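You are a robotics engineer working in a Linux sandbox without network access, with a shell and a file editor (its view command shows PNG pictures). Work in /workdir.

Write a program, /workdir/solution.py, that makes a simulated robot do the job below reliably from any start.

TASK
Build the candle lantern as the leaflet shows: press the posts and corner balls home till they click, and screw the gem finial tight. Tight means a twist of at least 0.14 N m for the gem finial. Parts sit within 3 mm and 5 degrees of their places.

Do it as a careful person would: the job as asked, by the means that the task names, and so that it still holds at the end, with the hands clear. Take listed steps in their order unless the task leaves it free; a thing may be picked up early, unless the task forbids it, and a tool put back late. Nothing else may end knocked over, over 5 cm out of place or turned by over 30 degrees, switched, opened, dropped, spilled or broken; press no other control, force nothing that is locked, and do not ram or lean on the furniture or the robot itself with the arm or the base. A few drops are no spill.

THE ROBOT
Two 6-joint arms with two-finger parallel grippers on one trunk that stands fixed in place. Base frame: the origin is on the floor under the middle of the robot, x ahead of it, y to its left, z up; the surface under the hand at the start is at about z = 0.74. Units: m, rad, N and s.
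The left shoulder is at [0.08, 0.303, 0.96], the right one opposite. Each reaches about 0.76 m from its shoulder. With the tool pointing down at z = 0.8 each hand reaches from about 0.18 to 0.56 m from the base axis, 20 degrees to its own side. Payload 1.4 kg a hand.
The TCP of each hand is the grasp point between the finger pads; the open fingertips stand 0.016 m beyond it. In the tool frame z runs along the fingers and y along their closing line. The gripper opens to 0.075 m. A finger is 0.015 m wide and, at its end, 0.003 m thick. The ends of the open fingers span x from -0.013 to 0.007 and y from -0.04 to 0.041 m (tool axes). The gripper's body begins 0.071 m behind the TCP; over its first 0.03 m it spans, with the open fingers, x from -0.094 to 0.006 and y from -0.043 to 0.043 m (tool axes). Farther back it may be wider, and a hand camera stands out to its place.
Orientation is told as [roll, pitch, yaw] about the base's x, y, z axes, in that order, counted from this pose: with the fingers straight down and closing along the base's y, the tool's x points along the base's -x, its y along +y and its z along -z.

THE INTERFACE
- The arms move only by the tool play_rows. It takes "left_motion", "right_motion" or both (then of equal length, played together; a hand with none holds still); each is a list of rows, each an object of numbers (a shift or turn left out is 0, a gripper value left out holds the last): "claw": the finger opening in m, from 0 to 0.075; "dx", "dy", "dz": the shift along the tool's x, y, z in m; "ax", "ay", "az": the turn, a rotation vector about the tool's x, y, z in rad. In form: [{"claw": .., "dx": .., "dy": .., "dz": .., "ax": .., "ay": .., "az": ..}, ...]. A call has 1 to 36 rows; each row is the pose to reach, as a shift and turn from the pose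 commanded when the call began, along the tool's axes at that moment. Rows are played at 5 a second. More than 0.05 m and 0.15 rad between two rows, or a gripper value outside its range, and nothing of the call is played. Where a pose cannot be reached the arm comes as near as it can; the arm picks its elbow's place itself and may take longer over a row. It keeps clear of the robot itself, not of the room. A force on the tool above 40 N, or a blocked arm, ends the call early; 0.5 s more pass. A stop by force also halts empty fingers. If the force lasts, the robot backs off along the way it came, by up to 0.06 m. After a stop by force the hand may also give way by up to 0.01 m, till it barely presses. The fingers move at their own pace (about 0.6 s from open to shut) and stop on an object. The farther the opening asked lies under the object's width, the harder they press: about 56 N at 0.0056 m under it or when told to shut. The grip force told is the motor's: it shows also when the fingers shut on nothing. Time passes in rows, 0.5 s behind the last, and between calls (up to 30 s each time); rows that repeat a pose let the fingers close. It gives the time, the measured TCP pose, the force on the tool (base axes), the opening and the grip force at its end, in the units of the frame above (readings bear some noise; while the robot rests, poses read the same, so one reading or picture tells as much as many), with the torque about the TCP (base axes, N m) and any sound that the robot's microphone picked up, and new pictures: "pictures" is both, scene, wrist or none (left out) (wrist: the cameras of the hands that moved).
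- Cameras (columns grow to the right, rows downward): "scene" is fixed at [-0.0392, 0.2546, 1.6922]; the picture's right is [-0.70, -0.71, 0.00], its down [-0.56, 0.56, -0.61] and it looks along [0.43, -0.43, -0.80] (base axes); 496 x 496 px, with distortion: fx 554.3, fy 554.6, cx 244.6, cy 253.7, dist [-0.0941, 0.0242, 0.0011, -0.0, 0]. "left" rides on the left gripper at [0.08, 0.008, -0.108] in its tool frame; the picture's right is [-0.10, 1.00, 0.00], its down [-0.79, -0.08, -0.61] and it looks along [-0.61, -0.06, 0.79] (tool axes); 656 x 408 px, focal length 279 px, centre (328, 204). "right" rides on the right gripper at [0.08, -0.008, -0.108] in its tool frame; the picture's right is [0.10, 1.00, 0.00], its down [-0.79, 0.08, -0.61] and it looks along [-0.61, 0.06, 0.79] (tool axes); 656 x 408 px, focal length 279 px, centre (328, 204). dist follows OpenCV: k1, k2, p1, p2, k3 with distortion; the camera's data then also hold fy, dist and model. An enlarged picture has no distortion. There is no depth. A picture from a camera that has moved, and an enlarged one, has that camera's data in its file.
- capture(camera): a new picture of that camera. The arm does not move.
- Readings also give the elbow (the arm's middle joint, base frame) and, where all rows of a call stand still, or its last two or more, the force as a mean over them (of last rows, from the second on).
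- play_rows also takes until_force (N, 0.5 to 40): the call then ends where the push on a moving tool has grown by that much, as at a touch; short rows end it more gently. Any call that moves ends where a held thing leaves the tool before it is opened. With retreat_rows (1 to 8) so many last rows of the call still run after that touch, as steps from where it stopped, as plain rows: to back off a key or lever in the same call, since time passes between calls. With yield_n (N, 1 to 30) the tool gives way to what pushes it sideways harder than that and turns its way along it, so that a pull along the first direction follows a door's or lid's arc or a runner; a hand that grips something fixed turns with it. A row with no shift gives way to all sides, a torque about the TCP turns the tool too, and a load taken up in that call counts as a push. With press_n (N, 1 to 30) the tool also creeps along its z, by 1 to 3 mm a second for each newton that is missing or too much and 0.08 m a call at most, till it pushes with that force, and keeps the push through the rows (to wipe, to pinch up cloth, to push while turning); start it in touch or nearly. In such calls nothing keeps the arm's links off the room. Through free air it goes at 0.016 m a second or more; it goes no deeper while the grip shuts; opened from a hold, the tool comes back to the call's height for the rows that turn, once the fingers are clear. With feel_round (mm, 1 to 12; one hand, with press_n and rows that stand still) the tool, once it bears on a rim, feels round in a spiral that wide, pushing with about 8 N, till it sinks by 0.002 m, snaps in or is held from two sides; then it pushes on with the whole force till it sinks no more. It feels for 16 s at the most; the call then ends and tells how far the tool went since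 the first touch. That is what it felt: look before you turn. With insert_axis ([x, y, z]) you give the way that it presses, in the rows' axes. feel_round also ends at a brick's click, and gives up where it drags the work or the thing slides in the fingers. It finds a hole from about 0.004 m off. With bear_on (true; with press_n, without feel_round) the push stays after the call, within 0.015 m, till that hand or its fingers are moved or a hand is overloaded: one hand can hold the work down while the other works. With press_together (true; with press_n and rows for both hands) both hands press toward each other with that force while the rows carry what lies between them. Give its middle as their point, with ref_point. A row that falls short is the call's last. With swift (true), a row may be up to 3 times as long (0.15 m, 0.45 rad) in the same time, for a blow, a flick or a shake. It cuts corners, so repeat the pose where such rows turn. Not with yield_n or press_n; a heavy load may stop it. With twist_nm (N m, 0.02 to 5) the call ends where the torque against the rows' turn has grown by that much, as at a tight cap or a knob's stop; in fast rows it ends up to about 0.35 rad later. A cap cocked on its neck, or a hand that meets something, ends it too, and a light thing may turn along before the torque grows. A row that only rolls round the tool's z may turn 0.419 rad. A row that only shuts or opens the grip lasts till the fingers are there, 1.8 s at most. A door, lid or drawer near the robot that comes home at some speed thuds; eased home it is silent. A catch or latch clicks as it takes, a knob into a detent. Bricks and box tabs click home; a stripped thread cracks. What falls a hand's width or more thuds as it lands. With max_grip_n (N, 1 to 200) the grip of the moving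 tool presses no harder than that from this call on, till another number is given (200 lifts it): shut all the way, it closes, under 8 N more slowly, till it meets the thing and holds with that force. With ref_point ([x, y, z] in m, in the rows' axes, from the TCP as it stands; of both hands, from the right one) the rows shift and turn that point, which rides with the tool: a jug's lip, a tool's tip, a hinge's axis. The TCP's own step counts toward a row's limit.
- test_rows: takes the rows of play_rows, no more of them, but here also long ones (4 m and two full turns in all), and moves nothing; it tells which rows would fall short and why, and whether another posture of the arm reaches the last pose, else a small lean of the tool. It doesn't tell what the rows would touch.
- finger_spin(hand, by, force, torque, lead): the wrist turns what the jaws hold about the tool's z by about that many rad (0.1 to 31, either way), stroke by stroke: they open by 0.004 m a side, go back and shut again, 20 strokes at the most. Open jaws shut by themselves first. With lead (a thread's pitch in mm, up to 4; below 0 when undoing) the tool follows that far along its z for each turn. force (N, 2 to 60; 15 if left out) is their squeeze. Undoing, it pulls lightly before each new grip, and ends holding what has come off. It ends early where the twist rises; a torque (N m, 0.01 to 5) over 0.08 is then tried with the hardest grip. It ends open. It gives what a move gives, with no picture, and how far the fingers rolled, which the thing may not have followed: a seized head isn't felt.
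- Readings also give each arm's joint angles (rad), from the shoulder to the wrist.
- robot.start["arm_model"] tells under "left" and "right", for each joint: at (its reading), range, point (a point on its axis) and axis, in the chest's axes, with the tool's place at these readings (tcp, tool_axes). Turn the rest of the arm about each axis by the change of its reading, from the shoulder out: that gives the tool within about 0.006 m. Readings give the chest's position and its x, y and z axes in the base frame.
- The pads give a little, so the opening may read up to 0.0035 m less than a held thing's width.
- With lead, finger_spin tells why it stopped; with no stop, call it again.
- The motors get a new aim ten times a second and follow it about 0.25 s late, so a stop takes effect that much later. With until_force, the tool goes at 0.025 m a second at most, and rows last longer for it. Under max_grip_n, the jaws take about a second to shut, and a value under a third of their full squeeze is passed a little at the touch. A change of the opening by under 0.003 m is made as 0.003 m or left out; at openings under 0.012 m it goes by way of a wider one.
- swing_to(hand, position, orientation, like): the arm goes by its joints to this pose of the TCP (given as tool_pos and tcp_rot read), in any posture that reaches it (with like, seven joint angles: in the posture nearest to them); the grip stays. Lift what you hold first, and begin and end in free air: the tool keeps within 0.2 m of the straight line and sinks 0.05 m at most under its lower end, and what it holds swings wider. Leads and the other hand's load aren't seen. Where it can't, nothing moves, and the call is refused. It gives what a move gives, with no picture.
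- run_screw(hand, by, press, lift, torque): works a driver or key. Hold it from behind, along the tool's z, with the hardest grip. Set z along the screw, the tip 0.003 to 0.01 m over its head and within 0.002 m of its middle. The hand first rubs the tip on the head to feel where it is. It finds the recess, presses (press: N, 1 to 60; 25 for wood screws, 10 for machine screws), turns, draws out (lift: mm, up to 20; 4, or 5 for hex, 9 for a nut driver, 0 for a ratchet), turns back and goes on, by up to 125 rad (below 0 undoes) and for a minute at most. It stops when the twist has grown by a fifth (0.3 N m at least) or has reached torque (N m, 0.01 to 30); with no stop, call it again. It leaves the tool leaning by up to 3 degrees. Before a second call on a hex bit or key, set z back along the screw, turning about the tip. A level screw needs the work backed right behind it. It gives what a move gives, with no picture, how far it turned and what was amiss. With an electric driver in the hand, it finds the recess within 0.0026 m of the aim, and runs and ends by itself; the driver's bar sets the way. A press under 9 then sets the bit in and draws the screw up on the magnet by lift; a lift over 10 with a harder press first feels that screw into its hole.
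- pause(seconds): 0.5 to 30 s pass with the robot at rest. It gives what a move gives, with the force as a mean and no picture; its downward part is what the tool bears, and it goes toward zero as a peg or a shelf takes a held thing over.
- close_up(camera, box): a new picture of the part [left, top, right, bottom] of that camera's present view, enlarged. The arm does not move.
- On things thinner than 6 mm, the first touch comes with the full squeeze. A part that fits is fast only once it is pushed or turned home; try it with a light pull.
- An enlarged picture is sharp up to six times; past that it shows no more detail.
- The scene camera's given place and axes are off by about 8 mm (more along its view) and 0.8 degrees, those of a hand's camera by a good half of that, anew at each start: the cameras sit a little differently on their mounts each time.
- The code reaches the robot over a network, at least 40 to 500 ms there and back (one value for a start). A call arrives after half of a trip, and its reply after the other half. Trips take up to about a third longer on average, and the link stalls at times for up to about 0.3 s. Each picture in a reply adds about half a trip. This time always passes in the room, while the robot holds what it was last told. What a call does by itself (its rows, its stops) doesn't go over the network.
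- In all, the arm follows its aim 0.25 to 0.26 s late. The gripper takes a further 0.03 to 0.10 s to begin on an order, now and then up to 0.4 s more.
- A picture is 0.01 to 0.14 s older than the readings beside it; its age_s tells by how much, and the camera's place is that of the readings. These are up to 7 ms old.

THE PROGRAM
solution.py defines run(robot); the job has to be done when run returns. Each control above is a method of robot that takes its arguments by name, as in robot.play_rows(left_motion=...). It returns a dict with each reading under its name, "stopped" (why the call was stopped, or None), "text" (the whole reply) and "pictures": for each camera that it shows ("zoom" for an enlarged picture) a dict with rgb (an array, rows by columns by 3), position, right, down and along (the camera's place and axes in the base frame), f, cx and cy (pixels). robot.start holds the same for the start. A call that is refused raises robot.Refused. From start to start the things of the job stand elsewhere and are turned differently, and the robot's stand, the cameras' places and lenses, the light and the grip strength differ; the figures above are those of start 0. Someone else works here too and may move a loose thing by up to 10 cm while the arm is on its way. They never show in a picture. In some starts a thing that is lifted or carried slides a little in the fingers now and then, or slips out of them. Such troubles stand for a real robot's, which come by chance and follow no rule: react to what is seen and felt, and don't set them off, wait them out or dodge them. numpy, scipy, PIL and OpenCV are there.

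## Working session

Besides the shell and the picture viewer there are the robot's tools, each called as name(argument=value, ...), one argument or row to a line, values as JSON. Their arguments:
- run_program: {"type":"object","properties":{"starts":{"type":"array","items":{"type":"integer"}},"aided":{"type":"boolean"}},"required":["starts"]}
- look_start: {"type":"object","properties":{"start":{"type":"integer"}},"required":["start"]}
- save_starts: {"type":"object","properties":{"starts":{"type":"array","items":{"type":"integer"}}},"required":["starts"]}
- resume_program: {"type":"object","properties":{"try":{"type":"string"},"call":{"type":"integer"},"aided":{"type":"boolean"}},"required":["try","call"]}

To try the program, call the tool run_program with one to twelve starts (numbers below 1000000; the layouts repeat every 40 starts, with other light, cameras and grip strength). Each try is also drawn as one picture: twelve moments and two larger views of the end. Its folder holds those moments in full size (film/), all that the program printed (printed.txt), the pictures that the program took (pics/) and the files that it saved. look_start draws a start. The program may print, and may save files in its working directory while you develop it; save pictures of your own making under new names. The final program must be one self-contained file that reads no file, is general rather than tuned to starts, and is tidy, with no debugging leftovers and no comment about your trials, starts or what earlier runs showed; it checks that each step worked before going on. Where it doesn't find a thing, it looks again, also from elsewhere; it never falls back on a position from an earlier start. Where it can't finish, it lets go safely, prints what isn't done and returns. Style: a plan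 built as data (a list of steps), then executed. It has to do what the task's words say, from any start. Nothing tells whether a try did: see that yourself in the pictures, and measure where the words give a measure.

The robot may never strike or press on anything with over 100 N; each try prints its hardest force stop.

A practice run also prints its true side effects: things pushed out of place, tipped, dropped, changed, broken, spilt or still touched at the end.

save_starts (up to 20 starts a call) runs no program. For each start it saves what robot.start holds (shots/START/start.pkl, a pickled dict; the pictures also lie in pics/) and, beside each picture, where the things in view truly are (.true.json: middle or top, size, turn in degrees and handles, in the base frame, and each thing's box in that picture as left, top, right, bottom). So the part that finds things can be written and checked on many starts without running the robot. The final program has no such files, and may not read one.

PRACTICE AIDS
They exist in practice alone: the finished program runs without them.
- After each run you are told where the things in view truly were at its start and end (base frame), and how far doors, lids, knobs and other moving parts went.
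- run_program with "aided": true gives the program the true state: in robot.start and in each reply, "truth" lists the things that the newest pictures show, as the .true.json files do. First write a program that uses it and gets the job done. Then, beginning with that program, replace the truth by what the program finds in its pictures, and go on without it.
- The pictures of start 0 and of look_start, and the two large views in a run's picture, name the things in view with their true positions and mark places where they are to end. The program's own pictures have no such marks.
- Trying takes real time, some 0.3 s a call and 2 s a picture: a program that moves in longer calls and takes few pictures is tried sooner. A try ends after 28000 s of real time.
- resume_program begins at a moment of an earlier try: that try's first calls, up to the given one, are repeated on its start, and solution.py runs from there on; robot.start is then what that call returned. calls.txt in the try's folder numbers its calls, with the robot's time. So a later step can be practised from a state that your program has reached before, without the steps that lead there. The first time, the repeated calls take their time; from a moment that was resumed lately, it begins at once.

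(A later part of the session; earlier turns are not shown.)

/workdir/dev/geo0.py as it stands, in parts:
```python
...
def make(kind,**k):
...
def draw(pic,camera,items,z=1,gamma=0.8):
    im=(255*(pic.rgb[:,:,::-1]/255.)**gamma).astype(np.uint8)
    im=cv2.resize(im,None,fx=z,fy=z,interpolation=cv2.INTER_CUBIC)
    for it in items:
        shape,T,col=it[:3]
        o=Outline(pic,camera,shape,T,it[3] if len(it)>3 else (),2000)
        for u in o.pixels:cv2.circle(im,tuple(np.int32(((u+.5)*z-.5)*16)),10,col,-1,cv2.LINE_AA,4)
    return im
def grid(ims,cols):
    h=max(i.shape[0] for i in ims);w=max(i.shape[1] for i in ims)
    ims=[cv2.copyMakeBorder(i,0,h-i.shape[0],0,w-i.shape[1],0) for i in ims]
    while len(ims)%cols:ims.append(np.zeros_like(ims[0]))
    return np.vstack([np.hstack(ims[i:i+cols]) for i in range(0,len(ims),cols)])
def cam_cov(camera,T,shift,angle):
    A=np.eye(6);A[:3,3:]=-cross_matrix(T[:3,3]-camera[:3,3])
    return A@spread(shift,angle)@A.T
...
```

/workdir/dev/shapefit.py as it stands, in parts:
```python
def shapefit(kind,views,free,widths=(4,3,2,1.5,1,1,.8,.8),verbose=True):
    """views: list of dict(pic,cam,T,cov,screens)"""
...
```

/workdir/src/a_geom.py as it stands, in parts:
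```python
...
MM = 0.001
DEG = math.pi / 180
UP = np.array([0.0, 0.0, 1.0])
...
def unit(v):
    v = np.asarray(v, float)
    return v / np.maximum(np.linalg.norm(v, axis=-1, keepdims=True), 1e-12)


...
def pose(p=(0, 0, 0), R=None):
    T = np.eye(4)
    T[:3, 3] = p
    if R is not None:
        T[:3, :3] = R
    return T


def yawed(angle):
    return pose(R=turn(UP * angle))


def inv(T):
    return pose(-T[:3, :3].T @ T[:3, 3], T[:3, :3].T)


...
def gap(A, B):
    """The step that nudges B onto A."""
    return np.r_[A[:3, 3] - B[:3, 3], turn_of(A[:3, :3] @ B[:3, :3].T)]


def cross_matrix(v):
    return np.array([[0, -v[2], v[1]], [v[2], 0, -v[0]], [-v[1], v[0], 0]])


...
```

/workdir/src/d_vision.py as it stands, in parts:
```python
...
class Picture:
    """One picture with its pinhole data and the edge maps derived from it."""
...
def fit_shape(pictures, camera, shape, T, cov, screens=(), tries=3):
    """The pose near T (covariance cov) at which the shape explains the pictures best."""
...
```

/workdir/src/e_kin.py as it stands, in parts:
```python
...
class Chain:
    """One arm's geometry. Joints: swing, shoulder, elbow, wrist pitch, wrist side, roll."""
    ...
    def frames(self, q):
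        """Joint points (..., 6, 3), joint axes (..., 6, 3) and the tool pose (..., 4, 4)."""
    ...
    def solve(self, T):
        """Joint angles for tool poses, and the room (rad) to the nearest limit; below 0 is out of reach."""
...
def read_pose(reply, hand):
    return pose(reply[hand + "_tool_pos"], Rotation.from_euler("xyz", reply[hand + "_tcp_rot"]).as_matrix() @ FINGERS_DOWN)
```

View /workdir/tmp/a.png

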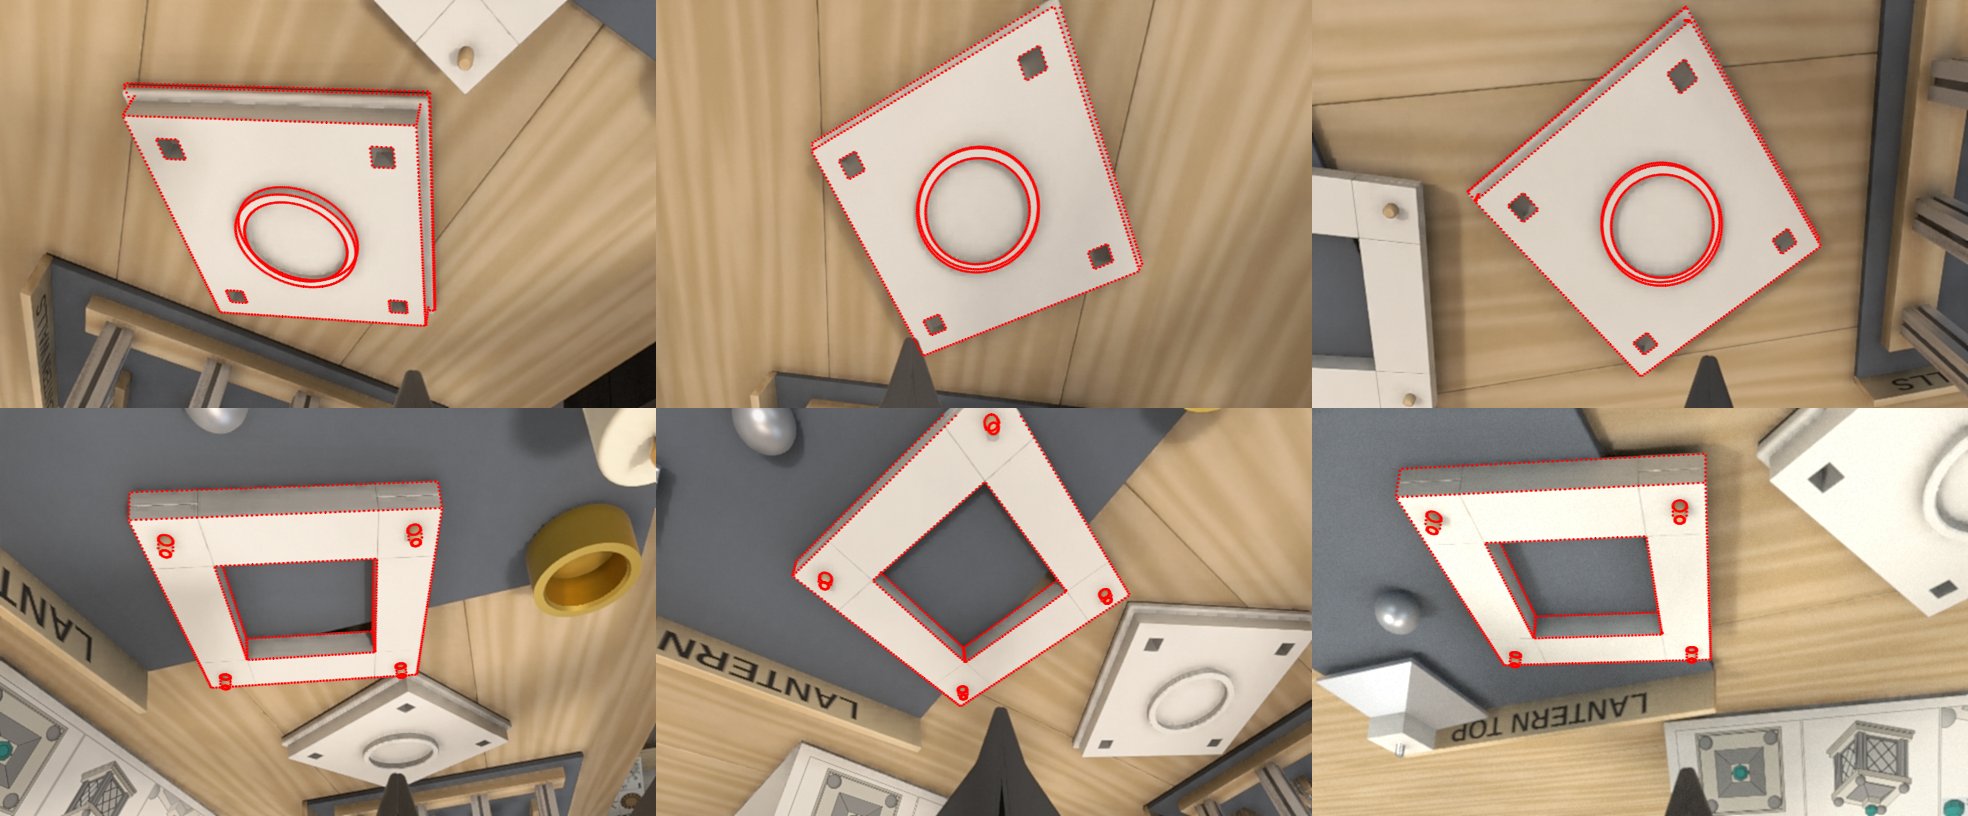

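```bash
cd /workdir; sed -i "s/plinth=dict(.*/plinth=dict(b=70,zb=5,h=66,zt=21,ro=31.7,ri=27.1,zr=26,s=50,sw=5.25),/; s/frame=dict(.*/frame=dict(o=64,i=37,zt=14,s=53,pr=2.9,pz=20.6,pr2=2,pz2=21.7),/" dev/geo0.py
cat > dev/t4.py <<'EOF'
import pickle,time
for f in('src/a_geom.py','src/b_shape.py','src/d_vision.py','src/e_kin.py','dev/geo0.py'):exec(open(f).read())
out={}
for st in (2,3,18):
  D=pickle.load(open(f'runs/007_start{st}/log.pkl','rb'))
  tr={t['name']:t for t in D['start']['truth']};O=[];W={}
  for kind,name in(('plinth','lantern plinth'),('frame','top frame')):
    t=tr[name];T=pose([*t['centre'][:2],t['foot_top_z'][0]])@yawed(t['yaw']*DEG);s=make(kind);W[kind]=T
    for e in [e for e in D['log'] if 'pic' in e and e['tag']==kind]:
        pic=Picture(e['pic']);cam=pic.read_pose;cov=cam_cov(cam,T,6*MM,3*DEG)
        f=fit_shape([pic],cam,s,T,cov)
        O.append(dict(kind=kind,h=e['h'],cam=cam,rel=inv(cam)@f.T,info=f.info,sup=f.support,tool=read_pose(e['r'],e['h']),cmd=e['cmd'],r=e['r']))
  out[st]=dict(O=O,W=W,model=D['start']['arm_model'])
  print(st,np.round([o['sup'] for o in O],2))
pickle.dump(out,open('tmp/calib.pkl','wb'))
EOF
time python3 dev/t4.py
cat > dev/t5.py <<'EOF'
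import pickle,time
for f in('src/a_geom.py','src/b_shape.py','src/d_vision.py','src/e_kin.py','dev/geo0.py'):exec(open(f).read())
out=pickle.load(open('tmp/calib.pkl','rb'))
def torque(ch,q):
    pts,ax,T=ch.frames(q)
    ms=[(1,(pts[1]+pts[2])/2,1.2),(2,(pts[2]+pts[3])/2,0.8),(3,(pts[3]+pts[4])/2,.45),(4,pts[4]+.03*T[:3,2],.4),(5,pts[4]+.09*T[:3,2],.4)]
    return np.array([sum(np.cross(c-pts[j],[0,0,-9.81*m])@ax[j] for k,c,m in ms if k>=j) for j in range(6)])
for st,D in out.items():
  for h in('right','left'):
    ch=Chain(D['model'][h],np.array([0,0,.96]));O=[o for o in D['O'] if o['h']==h and o['sup']>.5]
    M=inv(O[0]['tool'])@O[0]['cam'];A=[];Y=[];raw=[]
    for o in O:
        q=ch.solve(o['tool'])[0];o['q']=q;cam=o['tool']@M;true=D['W'][o['kind']]@inv(o['rel']);y=gap(true,cam)
        tt=gap(true@inv(M),o['tool']);raw.append(tt)
        pts,ax,T=ch.frames(q);J=np.vstack([np.cross(ax,cam[:3,3]-pts).T,ax.T]);tau=torque(ch,q)
        mount=np.kron(np.eye(2),T[:3,:3]);base=np.eye(6);base[:3,3:]=-cross_matrix(cam[:3,3]-ch.base)
        ob=np.zeros((6,6));k=0 if o['kind']=='plinth' else 3
        ob[:3,k]=[1,0,0];ob[:3,k+1]=[0,1,0];ob[:3,k+2]=np.cross(UP,cam[:3,3]-D['W'][o['kind']][:3,3]);ob[5,k+2]=1
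        dq=ch.solve(o['cmd'])[0]-q
        o['X']=dict(off=(J,.05),mount=(mount,np.r_[[.005]*3,[.01]*3]),obj=(ob,np.array([.0004,.0004,.006]*2)),flex=(J*tau,.02),base=(base,np.r_[[.003]*3,[.01]*3]),back=(J*np.tanh(tau/.1),.01),move=(J*np.tanh(dq/.002),.01),gain=(J*(q-[0,.6,1.5,.8,0,0]),.02),sin=(J*np.sin(q),.02),cos=(J*np.cos(q),.02),
           links=(np.vstack([np.array([unit(pts[2]-pts[1]),unit(pts[3]-pts[2]),unit(pts[4]-pts[3])]).T,np.zeros((3,3))]),.003))
        # error seen at the tool
        S=np.eye(6);S[:3,3:]=-cross_matrix(D['W'][o['kind']][:3,3]-cam[:3,3]);o['S']=S;o['y']=y
    raw=np.array(raw);print(st,h,len(O),'raw tool mean',raw.mean(0)/[MM,MM,MM,DEG,DEG,DEG],'sd',raw.std(0)/[MM,MM,MM,DEG,DEG,DEG])
    for names in(['off','mount','obj'],['off','mount','obj','flex'],['off','mount','obj','flex','base','links'],['off','mount','obj','flex','back'],['off','mount','obj','flex','move'],['off','mount','obj','flex','sin','cos'],['off','mount','obj','flex','back','move','sin','cos','base','links']):
        Wt=np.r_[[1/.0007]*3,[1/.003]*3]
        A=np.vstack([Wt[:,None]*(o['S']@np.hstack([o['X'][n][0] for n in names])) for o in O]);y=np.concatenate([Wt*(o['S']@o['y']) for o in O])
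        pr=np.concatenate([np.broadcast_to(O[0]['X'][n][1],O[0]['X'][n][0].shape[1]) for n in names])
        x=np.linalg.solve(A.T@A+np.diag(pr**-2.),A.T@y);r=(y-A@x).reshape(-1,6)/Wt
        print('   ',names[3:],r.std(0)/[MM,MM,MM,DEG,DEG,DEG])
    i=0
    for n in names:
        k=O[0]['X'][n][0].shape[1];print('      ',n,np.round(x[i:i+k]*1000,1),end='');i+=k
    print()
EOF
python3 dev/t5.py
```

```text
2 [0.65 0.74 0.62 0.73 0.68 0.62 0.67 0.66 0.69 0.66 0.66 0.61 0.7  0.7  0.64 0.67 0.73 0.62 0.66 0.67 0.61 0.68 0.56 0.67 0.6  0.69 0.7  0.66 0.68 0.67 0.65 0.66 0.61 0.65 0.58 0.65 0.64 0.41 0.62
 0.64 0.53 0.43 0.63 0.65 0.55 0.65 0.64 0.36 0.86 0.88 0.89 0.9  0.88 0.88 0.86 0.87 0.88 0.86 0.86 0.9  0.84 0.85 0.84 0.85 0.86 0.82 0.84 0.85 0.86 0.85 0.87 0.82]
3 [0.65 0.61 0.65 0.65 0.6  0.68 0.71 0.68 0.65 0.65 0.68 0.64 0.68 0.59 0.67 0.73 0.69 0.61 0.63 0.65 0.68 0.71 0.7  0.6  0.65 0.66 0.65 0.64 0.63 0.58 0.61 0.61 0.62 0.53 0.65 0.58 0.51 0.62 0.54
 0.47 0.53 0.59 0.65 0.64 0.55 0.59 0.43 0.69 0.81 0.84 0.89 0.88 0.88 0.88 0.87 0.8  0.83 0.85 0.86 0.89 0.79 0.77 0.75 0.8  0.82 0.76 0.78 0.8  0.8  0.81 0.79 0.76]
18 [0.64 0.67 0.61 0.68 0.69 0.61 0.63 0.67 0.61 0.67 0.68 0.61 0.58 0.65 0.62 0.57 0.64 0.57 0.61 0.59 0.66 0.67 0.58 0.64 0.65 0.72 0.63 0.59 0.64 0.65 0.66 0.65 0.65 0.57 0.65 0.59 0.61 0.59 0.55
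 0.6  0.49 0.62 0.55 0.61 0.66 0.59 0.67 0.71 0.85 0.84 0.83 0.77 0.82 0.85 0.8  0.82 0.79 0.85 0.84 0.75 0.84 0.86 0.82 0.82 0.83 0.83 0.86 0.81 0.81 0.81 0.83 0.83]
2 right 36 raw tool mean [-2.047 -6.327  4.344 -0.329  1.426 -1.126] sd [4.861 3.89  1.861 0.606 0.55  0.279]
    [] [0.734 0.987 1.115 0.229 0.163 0.1  ]
    ['flex'] [0.592 0.913 1.066 0.216 0.174 0.102]
    ['flex', 'base', 'links'] [0.539 0.734 0.705 0.137 0.173 0.114]
    ['flex', 'back'] [0.519 0.902 1.053 0.218 0.158 0.101]
    ['flex', 'move'] [0.587 0.888 1.062 0.213 0.173 0.097]
    ['flex', 'sin', 'cos'] [0.657 0.733 0.998 0.201 0.162 0.114]
    ['flex', 'back', 'move', 'sin', 'cos', 'base', 'links'] [0.491 0.634 0.72  0.113 0.158 0.094]
       off [11.4  8.2 14.2 23.4 -1.8 20.8]       mount [ 3.5 -4.1 -3.8  9.1  4.3  2.7]       obj [-0.1 -0.1 -1.3  0.1 -0.   4.5]       flex [ 0.  -0.  -3.2 14.6  5.6  0. ]       back [0.  0.3 0.6 2.5 4.2 0. ]       move [-1.  -0.1 -0.2 -0.5 -0.7 -0.1]       sin [-9.5  7.5 -0.7 -1.3  1.6 -0.6]       cos [-6.   2.1 -0.6 -6.  -3.4  0.1]       base [  2.3  -4.5   2.    6.5 -10.    0.5]       links [ 0.2  3.1 -1.1]
2 left 33 raw tool mean [ 1.554 -5.376  1.181 -0.016 -1.174  1.165] sd [3.745 4.273 2.248 0.4   0.398 0.181]
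    [] [1.055 1.124 1.881 0.264 0.242 0.16 ]
    ['flex'] [1.077 0.869 1.451 0.149 0.172 0.159]
    ['flex', 'base', 'links'] [0.985 0.717 0.543 0.093 0.15  0.118]
    ['flex', 'back'] [1.033 0.839 1.465 0.147 0.158 0.156]
    ['flex', 'move'] [0.974 0.818 1.407 0.149 0.17  0.143]
    ['flex', 'sin', 'cos'] [1.039 0.774 1.413 0.14  0.168 0.138]
    ['flex', 'back', 'move', 'sin', 'cos', 'base', 'links'] [0.747 0.586 0.519 0.089 0.134 0.097]
       off [ -9.2 -32.    0.9 -17.7 -13.7 -19.1]       mount [-7.8  0.6  3.3  3.3 -1.5 -1.3]       obj [-0.1  0.1 -0.2  0.  -0.1  9. ]       flex [ 0.   4.5  1.4  0.  -8.2 -0. ]       back [ 0.  -1.3  0.  -2.   6.4 -0. ]       move [-1.1 -0.4 -0.3 -0.2  0.6 -0.3]       sin [-4.4 -5.  -1.6  2.1  3.3 -0.5]       cos [  9.    3.5 -10.3   5.9   7.7   1.5]       base [ -4.5  -1.1   1.2   9.5 -17.5  -0.4]       links [-1.3  0.2 -0.9]
3 right 36 raw tool mean [-0.468 -3.963 -4.049 -2.318  1.527  0.924] sd [2.685 4.091 2.162 0.842 0.7   0.501]
    [] [1.401 1.537 1.418 0.305 0.17  0.131]
    ['flex'] [0.947 1.37  1.085 0.332 0.207 0.133]
    ['flex', 'base', 'links'] [0.493 0.686 0.754 0.188 0.12  0.136]
    ['flex', 'back'] [0.841 1.376 1.07  0.333 0.211 0.133]
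    ['flex', 'move'] [0.92  1.208 1.096 0.324 0.204 0.108]
    ['flex', 'sin', 'cos'] [0.849 0.997 1.171 0.323 0.19  0.213]
    ['flex', 'back', 'move', 'sin', 'cos', 'base', 'links'] [0.429 0.559 0.747 0.174 0.118 0.106]
       off [  9.7   0.3  20.4  26.3  43.  -10.3]       mount [ 2.7  0.6  3.3 -7.9  5.1 -0.8]       obj [ 0.  -0.2 -7.5  0.1  0.3  6.9]       flex [ 0.  -0.5 -1.5 19.4  6.2  0. ]       back [0.  0.  0.8 0.9 0.  0. ]       move [-1.5  0.3 -0.  -0.8 -0.5 -1. ]       sin [-1.8  5.1 -0.6  9.9 -8.6 -0.1]       cos [ -0.6   1.9   6.2   7.4 -15.6   0.1]       base [  8.9   1.1  -1.2   4.2 -15.    0.4]       links [1.5 2.4 1.1]
3 left 34 raw tool mean [ 4.858 10.519 -5.963  3.807  0.893  2.061] sd [2.658 1.95  4.61  0.373 0.889 0.498]
    [] [1.568 1.359 2.148 0.201 0.126 0.132]
    ['flex'] [1.375 1.391 1.58  0.228 0.111 0.138]
    ['flex', 'base', 'links'] [1.066 0.904 0.836 0.127 0.105 0.097]
    ['flex', 'back'] [1.373 1.379 1.581 0.227 0.114 0.138]
    ['flex', 'move'] [1.122 1.173 1.493 0.219 0.117 0.141]
    ['flex', 'sin', 'cos'] [1.009 0.968 1.305 0.19  0.132 0.163]
    ['flex', 'back', 'move', 'sin', 'cos', 'base', 'links'] [0.735 0.613 0.654 0.107 0.093 0.075]
       off [  6.5  -1.5 -22.1  52.  -30.1 -34.3]       mount [-0.  -2.1 -1.9 -1.9 -2.8 -0.3]       obj [  0.2   0.1 -12.9  -0.   -0.1   1.5]       flex [ 0.   4.2  4.  -0.5  9.4 -0. ]       back [ 0.  -0.1 -0.9 12.   0.5 -0. ]       move [-2.1 -1.  -0.2 -0.9 -0.4 -0.1]       sin [ 3.9 -6.7 -7.7  4.1 -6.2 -0.3]       cos [ -6.4   0.2 -11.9  -0.7   3.4  -3.5]       base [  9.7  -2.1  -0.3  -0.7 -19.6   0.3]       links [-1.6  1.1 -1.8]
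18 right 36 raw tool mean [-1.375 -0.039  3.646  0.353 -1.451  0.875] sd [4.422 3.208 1.833 0.324 0.516 0.133]
    [] [0.858 0.76  1.351 0.219 0.18  0.112]
    ['flex'] [0.753 0.801 0.946 0.234 0.207 0.11 ]
    ['flex', 'base', 'links'] [0.546 0.743 0.835 0.094 0.165 0.109]
    ['flex', 'back'] [0.713 0.785 0.937 0.232 0.213 0.109]
    ['flex', 'move'] [0.704 0.781 0.93  0.233 0.212 0.093]
    ['flex', 'sin', 'cos'] [0.676 0.767 0.962 0.211 0.215 0.115]
    ['flex', 'back', 'move', 'sin', 'cos', 'base', 'links'] [0.471 0.69  0.82  0.096 0.165 0.09 ]
       off [ -0.3  -0.2  16.2 -25.5  -7.  -19.4]       mount [-0.2 -4.8 -1.9 -0.6  1.1  1.6]       obj [-0.  -0.2 -2.1 -0.1  0.2 -0.1]       flex [ 0.   0.8 -4.2 14.2 12.2 -0. ]       back [ 0.  -0.   0.6  1.7  1.8 -0. ]       move [-0.7 -0.1 -0.1 -0.1  0.2 -1.7]       sin [-0.3  6.   4.6  1.5 -1.9  0.3]       cos [-1.6 -1.6 -4.7 -3.5 -0.1  0.6]       base [ -5.5   0.4  -0.5   2.2 -16.8  -0. ]       links [-0.7 -0.2  0.7]
18 left 35 raw tool mean [-1.588  5.519 -0.895  0.233  1.089  2.471] sd [1.681 2.407 3.883 0.509 0.563 0.316]
    [] [0.918 1.263 2.217 0.234 0.158 0.154]
    ['flex'] [0.877 1.015 1.532 0.185 0.144 0.157]
    ['flex', 'base', 'links'] [0.76  0.795 0.667 0.136 0.122 0.103]
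    ['flex', 'back'] [0.868 1.006 1.537 0.181 0.143 0.154]
    ['flex', 'move'] [0.757 0.938 1.381 0.189 0.142 0.125]
    ['flex', 'sin', 'cos'] [0.695 1.017 1.416 0.173 0.143 0.128]
    ['flex', 'back', 'move', 'sin', 'cos', 'base', 'links'] [0.527 0.775 0.562 0.123 0.105 0.071]
       off [  9.5   4.  -39.1  20.9   3.7 -47.8]       mount [ 2.2  2.3 -2.9  0.7  3.3 -3. ]       obj [ 0.1  0.2 -0.3 -0.1 -0.2  0.5]       flex [ 0.   3.7  5.6 -1.9 16.2 -0. ]       back [ 0.   0.2 -1.6  2.7  3.6 -0. ]       move [-1.4 -0.6 -0.1  0.6 -0.4  0.2]       sin [  2.6 -11.2   2.2  -1.8   2.2  -0.5]       cos [-9.3 -3.  -6.5 -2.  -0.5 -0.6]       base [  1.2   1.6  -0.8   1.9 -23.    0.4]       links [-0.8  0.1 -1.5]
real	0m55.827s
user	1m42.989s
sys	0m1.066s
```

```bash
cd /workdir
cat > dev/t6.py <<'EOF'
import pickle,time
for f in('src/a_geom.py','src/b_shape.py','src/d_vision.py','src/e_kin.py','dev/geo0.py'):exec(open(f).read())
D=pickle.load(open(f'runs/007_start3/log.pkl','rb'))
E=[e for e in D['log'] if 'pic' in e and e['tag']=='fingers' and e['h']=='right']
ims=[]
for e in [E[i] for i in (0,1,4,5,6,7)]:
    ims.append((255*(e['pic']['rgb'][:,:,::-1]/255.)**.55).astype(np.uint8));print(e['r']['right_opening'])
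cv2.imwrite('tmp/a.png',grid(ims,2))
EOF
python3 dev/t6.py
```

```text
0.075
0.075
0.0249
0.0249
0.0
0.0
```

View /workdir/tmp/a.png

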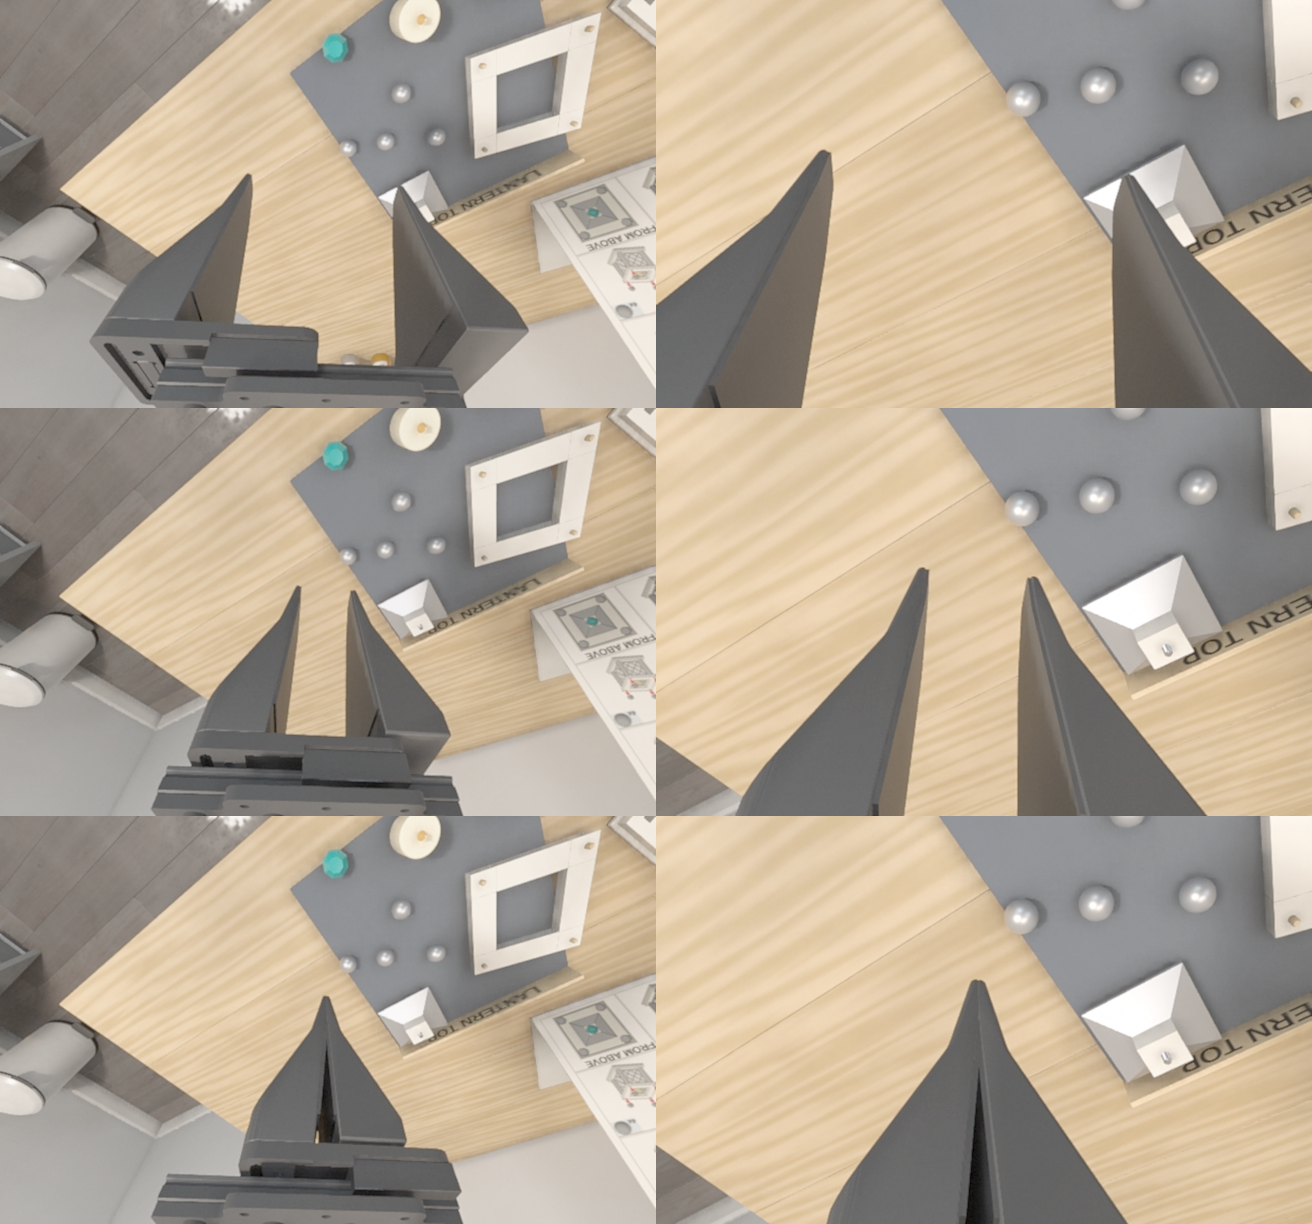

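```bash
cd /workdir && ls && wc -l src/* dev/* && cat src/a_geom.py src/b_shape.py
```

```text
dev
mont.py
pics
runs
shots
solution.py
src
start0
tmp
   85 src/a_geom.py
  124 src/b_shape.py
  190 src/d_vision.py
   79 src/e_kin.py
   20 dev/e1.py
   20 dev/e2.py
   31 dev/e3.py
   33 dev/e4.py
   22 dev/e5.py
   55 dev/ex2.py
   95 dev/exlib.py
   74 dev/geo0.py
   20 dev/plat.py
   27 dev/plat2.py
   26 dev/shapefit.py
   14 dev/t1.py
   11 dev/t2.py
   16 dev/t3.py
   15 dev/t4.py
   34 dev/t5.py
    8 dev/t6.py
  999 total
import itertools
import math

import cv2
import numpy as np
from scipy.spatial import ConvexHull
from scipy.spatial.transform import Rotation

# ---------------------------------------------------------------------------
# Poses
# ---------------------------------------------------------------------------

MM = 0.001
DEG = math.pi / 180
UP = np.array([0.0, 0.0, 1.0])
FINGERS_DOWN = np.diag([-1.0, 1.0, -1.0])


def unit(v):
    v = np.asarray(v, float)
    return v / np.maximum(np.linalg.norm(v, axis=-1, keepdims=True), 1e-12)


def turn(vector):
    return cv2.Rodrigues(np.asarray(vector, float))[0]


def turn_of(R):
    return Rotation.from_matrix(R).as_rotvec()


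def pose(p=(0, 0, 0), R=None):
    T = np.eye(4)
    T[:3, 3] = p
    if R is not None:
        T[:3, :3] = R
    return T


def yawed(angle):
    return pose(R=turn(UP * angle))


def inv(T):
    return pose(-T[:3, :3].T @ T[:3, 3], T[:3, :3].T)


def moved(T, points):
    return np.asarray(points, float) @ T[:3, :3].T + T[:3, 3]


def raised(T, height):
    return pose(UP * height) @ T


def nudged(T, step):
    """T shifted by step[:3] and turned by step[3:] about its own origin, in the outer axes."""
    return pose(T[:3, 3] + step[:3], turn(step[3:]) @ T[:3, :3])


def gap(A, B):
    """The step that nudges B onto A."""
    return np.r_[A[:3, 3] - B[:3, 3], turn_of(A[:3, :3] @ B[:3, :3].T)]


def cross_matrix(v):
    return np.array([[0, -v[2], v[1]], [v[2], 0, -v[0]], [-v[1], v[0], 0]])


def yaw_of(T):
    return math.atan2(T[1, 0] - T[0, 1], T[0, 0] + T[1, 1])


def tilt_of(T):
    return math.acos(np.clip(T[2, 2], -1, 1))


def tool_pose(p, yaw=0.0, tilt=0.0, lean=0.0):
    """Fingers down, then leant about the finger width, tilted away from the camera, and yawed."""
    return pose(p, turn([0, 0, yaw]) @ turn([0, -tilt, 0]) @ turn([lean, 0, 0]) @ FINGERS_DOWN)


def spread(shift, angle):
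    """A pose covariance from standard deviations."""
    return np.diag(np.r_[np.broadcast_to(shift, 3), np.broadcast_to(angle, 3)] ** 2)


# ---------------------------------------------------------------------------
# Shapes: edges for the cameras, convex solids for occlusion and clearance
# ---------------------------------------------------------------------------

def hull_planes(corners):
    planes = ConvexHull(corners).equations
    return planes[np.unique(np.round(planes, 5), axis=0, return_index=True)[1]]


def box_corners(x, y, z):
    return np.array(list(itertools.product(x, y, z)), float)


class Shape:
    """Built from profiles given in mm as (half width, height, weight of that rim), bottom to top
    along the outside; a rim of weight 0 is not looked for."""

    def __init__(self, spacing=2.0):
        self.spacing = spacing
        self.marks = np.zeros((0, 14))
        self.cones, self.spheres, self.solids, self.corners = [], [], [], []

    def line(self, a, b, normal_a, normal_b, weight=1.0, dark=0):
        """dark: +1 if the side of normal_b looks darker than that of normal_a, -1 if lighter."""
        a, b = np.array(a, float), np.array(b, float)
        length = np.linalg.norm(b - a)
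        count = max(1, round(length / self.spacing))
        share = weight * min(1.0, length / count / self.spacing)
        tangent = unit(b - a)
        if np.dot(np.cross(normal_a, normal_b), tangent) < 0:
            tangent = -tangent
        rest = np.r_[tangent, unit(normal_a), unit(normal_b), share, dark]
        if weight > 0:
            at = a + np.outer((np.arange(count) + 0.5) / count, b - a)
            self.marks = np.vstack([self.marks, np.c_[at * MM, np.tile(rest, (count, 1))]])
        return self

    def lathe(self, profile, sides=0, at=(0, 0), ribs=1.0, stretch=(1, 1), dark=0, phase=0.5):
        """A body of revolution (sides=0) or a prism with that many sides."""
        count = sides or max(12, round(2 * math.pi * max(p[0] for p in profile) / self.spacing))
        angles = (np.arange(count + 1) + phase) * 2 * math.pi / count
        ring = np.c_[np.cos(angles), np.sin(angles)]
        faces = unit(ring[1:] + ring[:-1])
        ring = ring / math.cos(math.pi / count) * stretch
        slopes = [unit([q[1] - p[1], p[0] - q[0]]) for p, q in zip(profile, profile[1:])]

        def corner(level, k):
            return np.r_[at + ring[k] * profile[level][0], profile[level][1]]

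        def normal(level, k):
            return np.r_[faces[k % count] * slopes[level][0], slopes[level][1]]

        for level, k in itertools.product(range(1, len(profile) - 1), range(count)):
            self.line(corner(level, k), corner(level, k + 1), normal(level - 1, k), normal(level, k),
                      profile[level][2], dark)
        for level, (p, q) in enumerate(zip(profile, profile[1:])):
            if p[1] == q[1] or not ribs:
                continue
            if sides:
                for k in range(count):
                    self.line(corner(level, k), corner(level + 1, k), normal(level, k - 1), normal(level, k), ribs)
            elif q[1] > p[1]:
                self.cones.append((np.array(at) * MM, np.array([p[:2], q[:2]]) * MM, ribs))
        return self

    def solid(self, corners):
        corners = np.array(corners, float) * MM
        self.solids.append(hull_planes(corners))
        self.corners.append(corners)
        return self

    def block(self, profile, sides=12, at=(0, 0), phase=0.5):
        angles = (np.arange(sides) + phase) * 2 * math.pi / sides
        ring = np.c_[np.cos(angles), np.sin(angles)] / (math.cos(math.pi / sides) if sides < 12 else 1)
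        return self.solid([np.r_[at + r * point, z] for r, z in profile for point in ring])

    def edges(self, eye):
        """Points, tangents, weights and dark sides of the edges turned towards an eye (own frame)."""
        m = self.marks
        sight = unit(eye - m[:, :3])
        facing_a, facing_b = (m[:, 6:9] * sight).sum(1), (m[:, 9:12] * sight).sum(1)
        keep = np.maximum(facing_a, facing_b) > 0.02
        sliver = (np.minimum(facing_a, facing_b) > 0) & (np.minimum(facing_a, facing_b) < 0.08)
        found = [np.c_[m[:, :6], m[:, 12] * np.where(sliver, 0.3, 1), m[:, 13]][keep]]
        for at, ((r0, z0), (r1, z1)), weight in self.cones:
            out, up = unit([z1 - z0, r0 - r1])
            flat = eye[:2] - at
            cosine = (out * r0 - up * (eye[2] - z0)) / (out * np.linalg.norm(flat) + 1e-12)
            if abs(cosine) < 0.95:
                count = max(1, round((z1 - z0) / MM / self.spacing))
                for side in (1, -1):
                    angle = math.atan2(flat[1], flat[0]) + side * math.acos(cosine)
                    way = np.array([math.cos(angle), math.sin(angle)])
                    a, b = np.r_[at + r0 * way, z0], np.r_[at + r1 * way, z1]
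                    points = a + np.outer((np.arange(count) + 0.5) / count, b - a)
                    found.append(np.c_[points, np.tile(np.r_[unit(b - a), weight, 0], (count, 1))])
        for radius, cut in self.spheres:
            distance = np.linalg.norm(eye)
            a = unit(np.cross(eye, np.eye(3)[np.argmin(np.abs(eye))]))
            b = np.cross(eye / distance, a)
            angles = np.linspace(0, 2 * math.pi, 72, endpoint=False)[:, None]
            rim = np.cos(angles) * a + np.sin(angles) * b
            points = eye * (radius / distance) ** 2 + rim * radius * math.sqrt(1 - (radius / distance) ** 2)
            found.append(np.c_[points, np.cross(eye / distance, rim), np.ones(72), np.zeros(72)][points[:, 2] > cut])
        found = np.vstack(found)
        return found[:, :3], found[:, 3:6], found[:, 6], found[:, 7]

    def hides(self, eye, points, margin=-0.25 * MM):
        """Which points lie behind or inside the solids, grown by the margin (own frame)."""
        hidden = np.zeros(len(points), bool)
        for planes in self.solids:
            at_eye = planes[:, :3] @ eye + planes[:, 3] - margin
            at_point = points @ planes[:, :3].T + planes[:, 3] - margin
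            crossing = at_eye / np.where(at_eye == at_point, 1e-12, at_eye - at_point)
            enter = np.where((at_eye > 0) & (at_point <= 0), crossing, 0).max(1)
            leave = np.where((at_eye <= 0) & (at_point > 0), crossing, 1).min(1)
            hidden |= (enter < leave) & ~((at_eye > 0) & (at_point > 0)).any(1)
        return hidden

    def distance(self, points):
        """A lower bound of each point's distance to the solids, negative inside (own frame)."""
        return np.min([(points @ planes[:, :3].T + planes[:, 3]).max(1) for planes in self.solids], axis=0)
```

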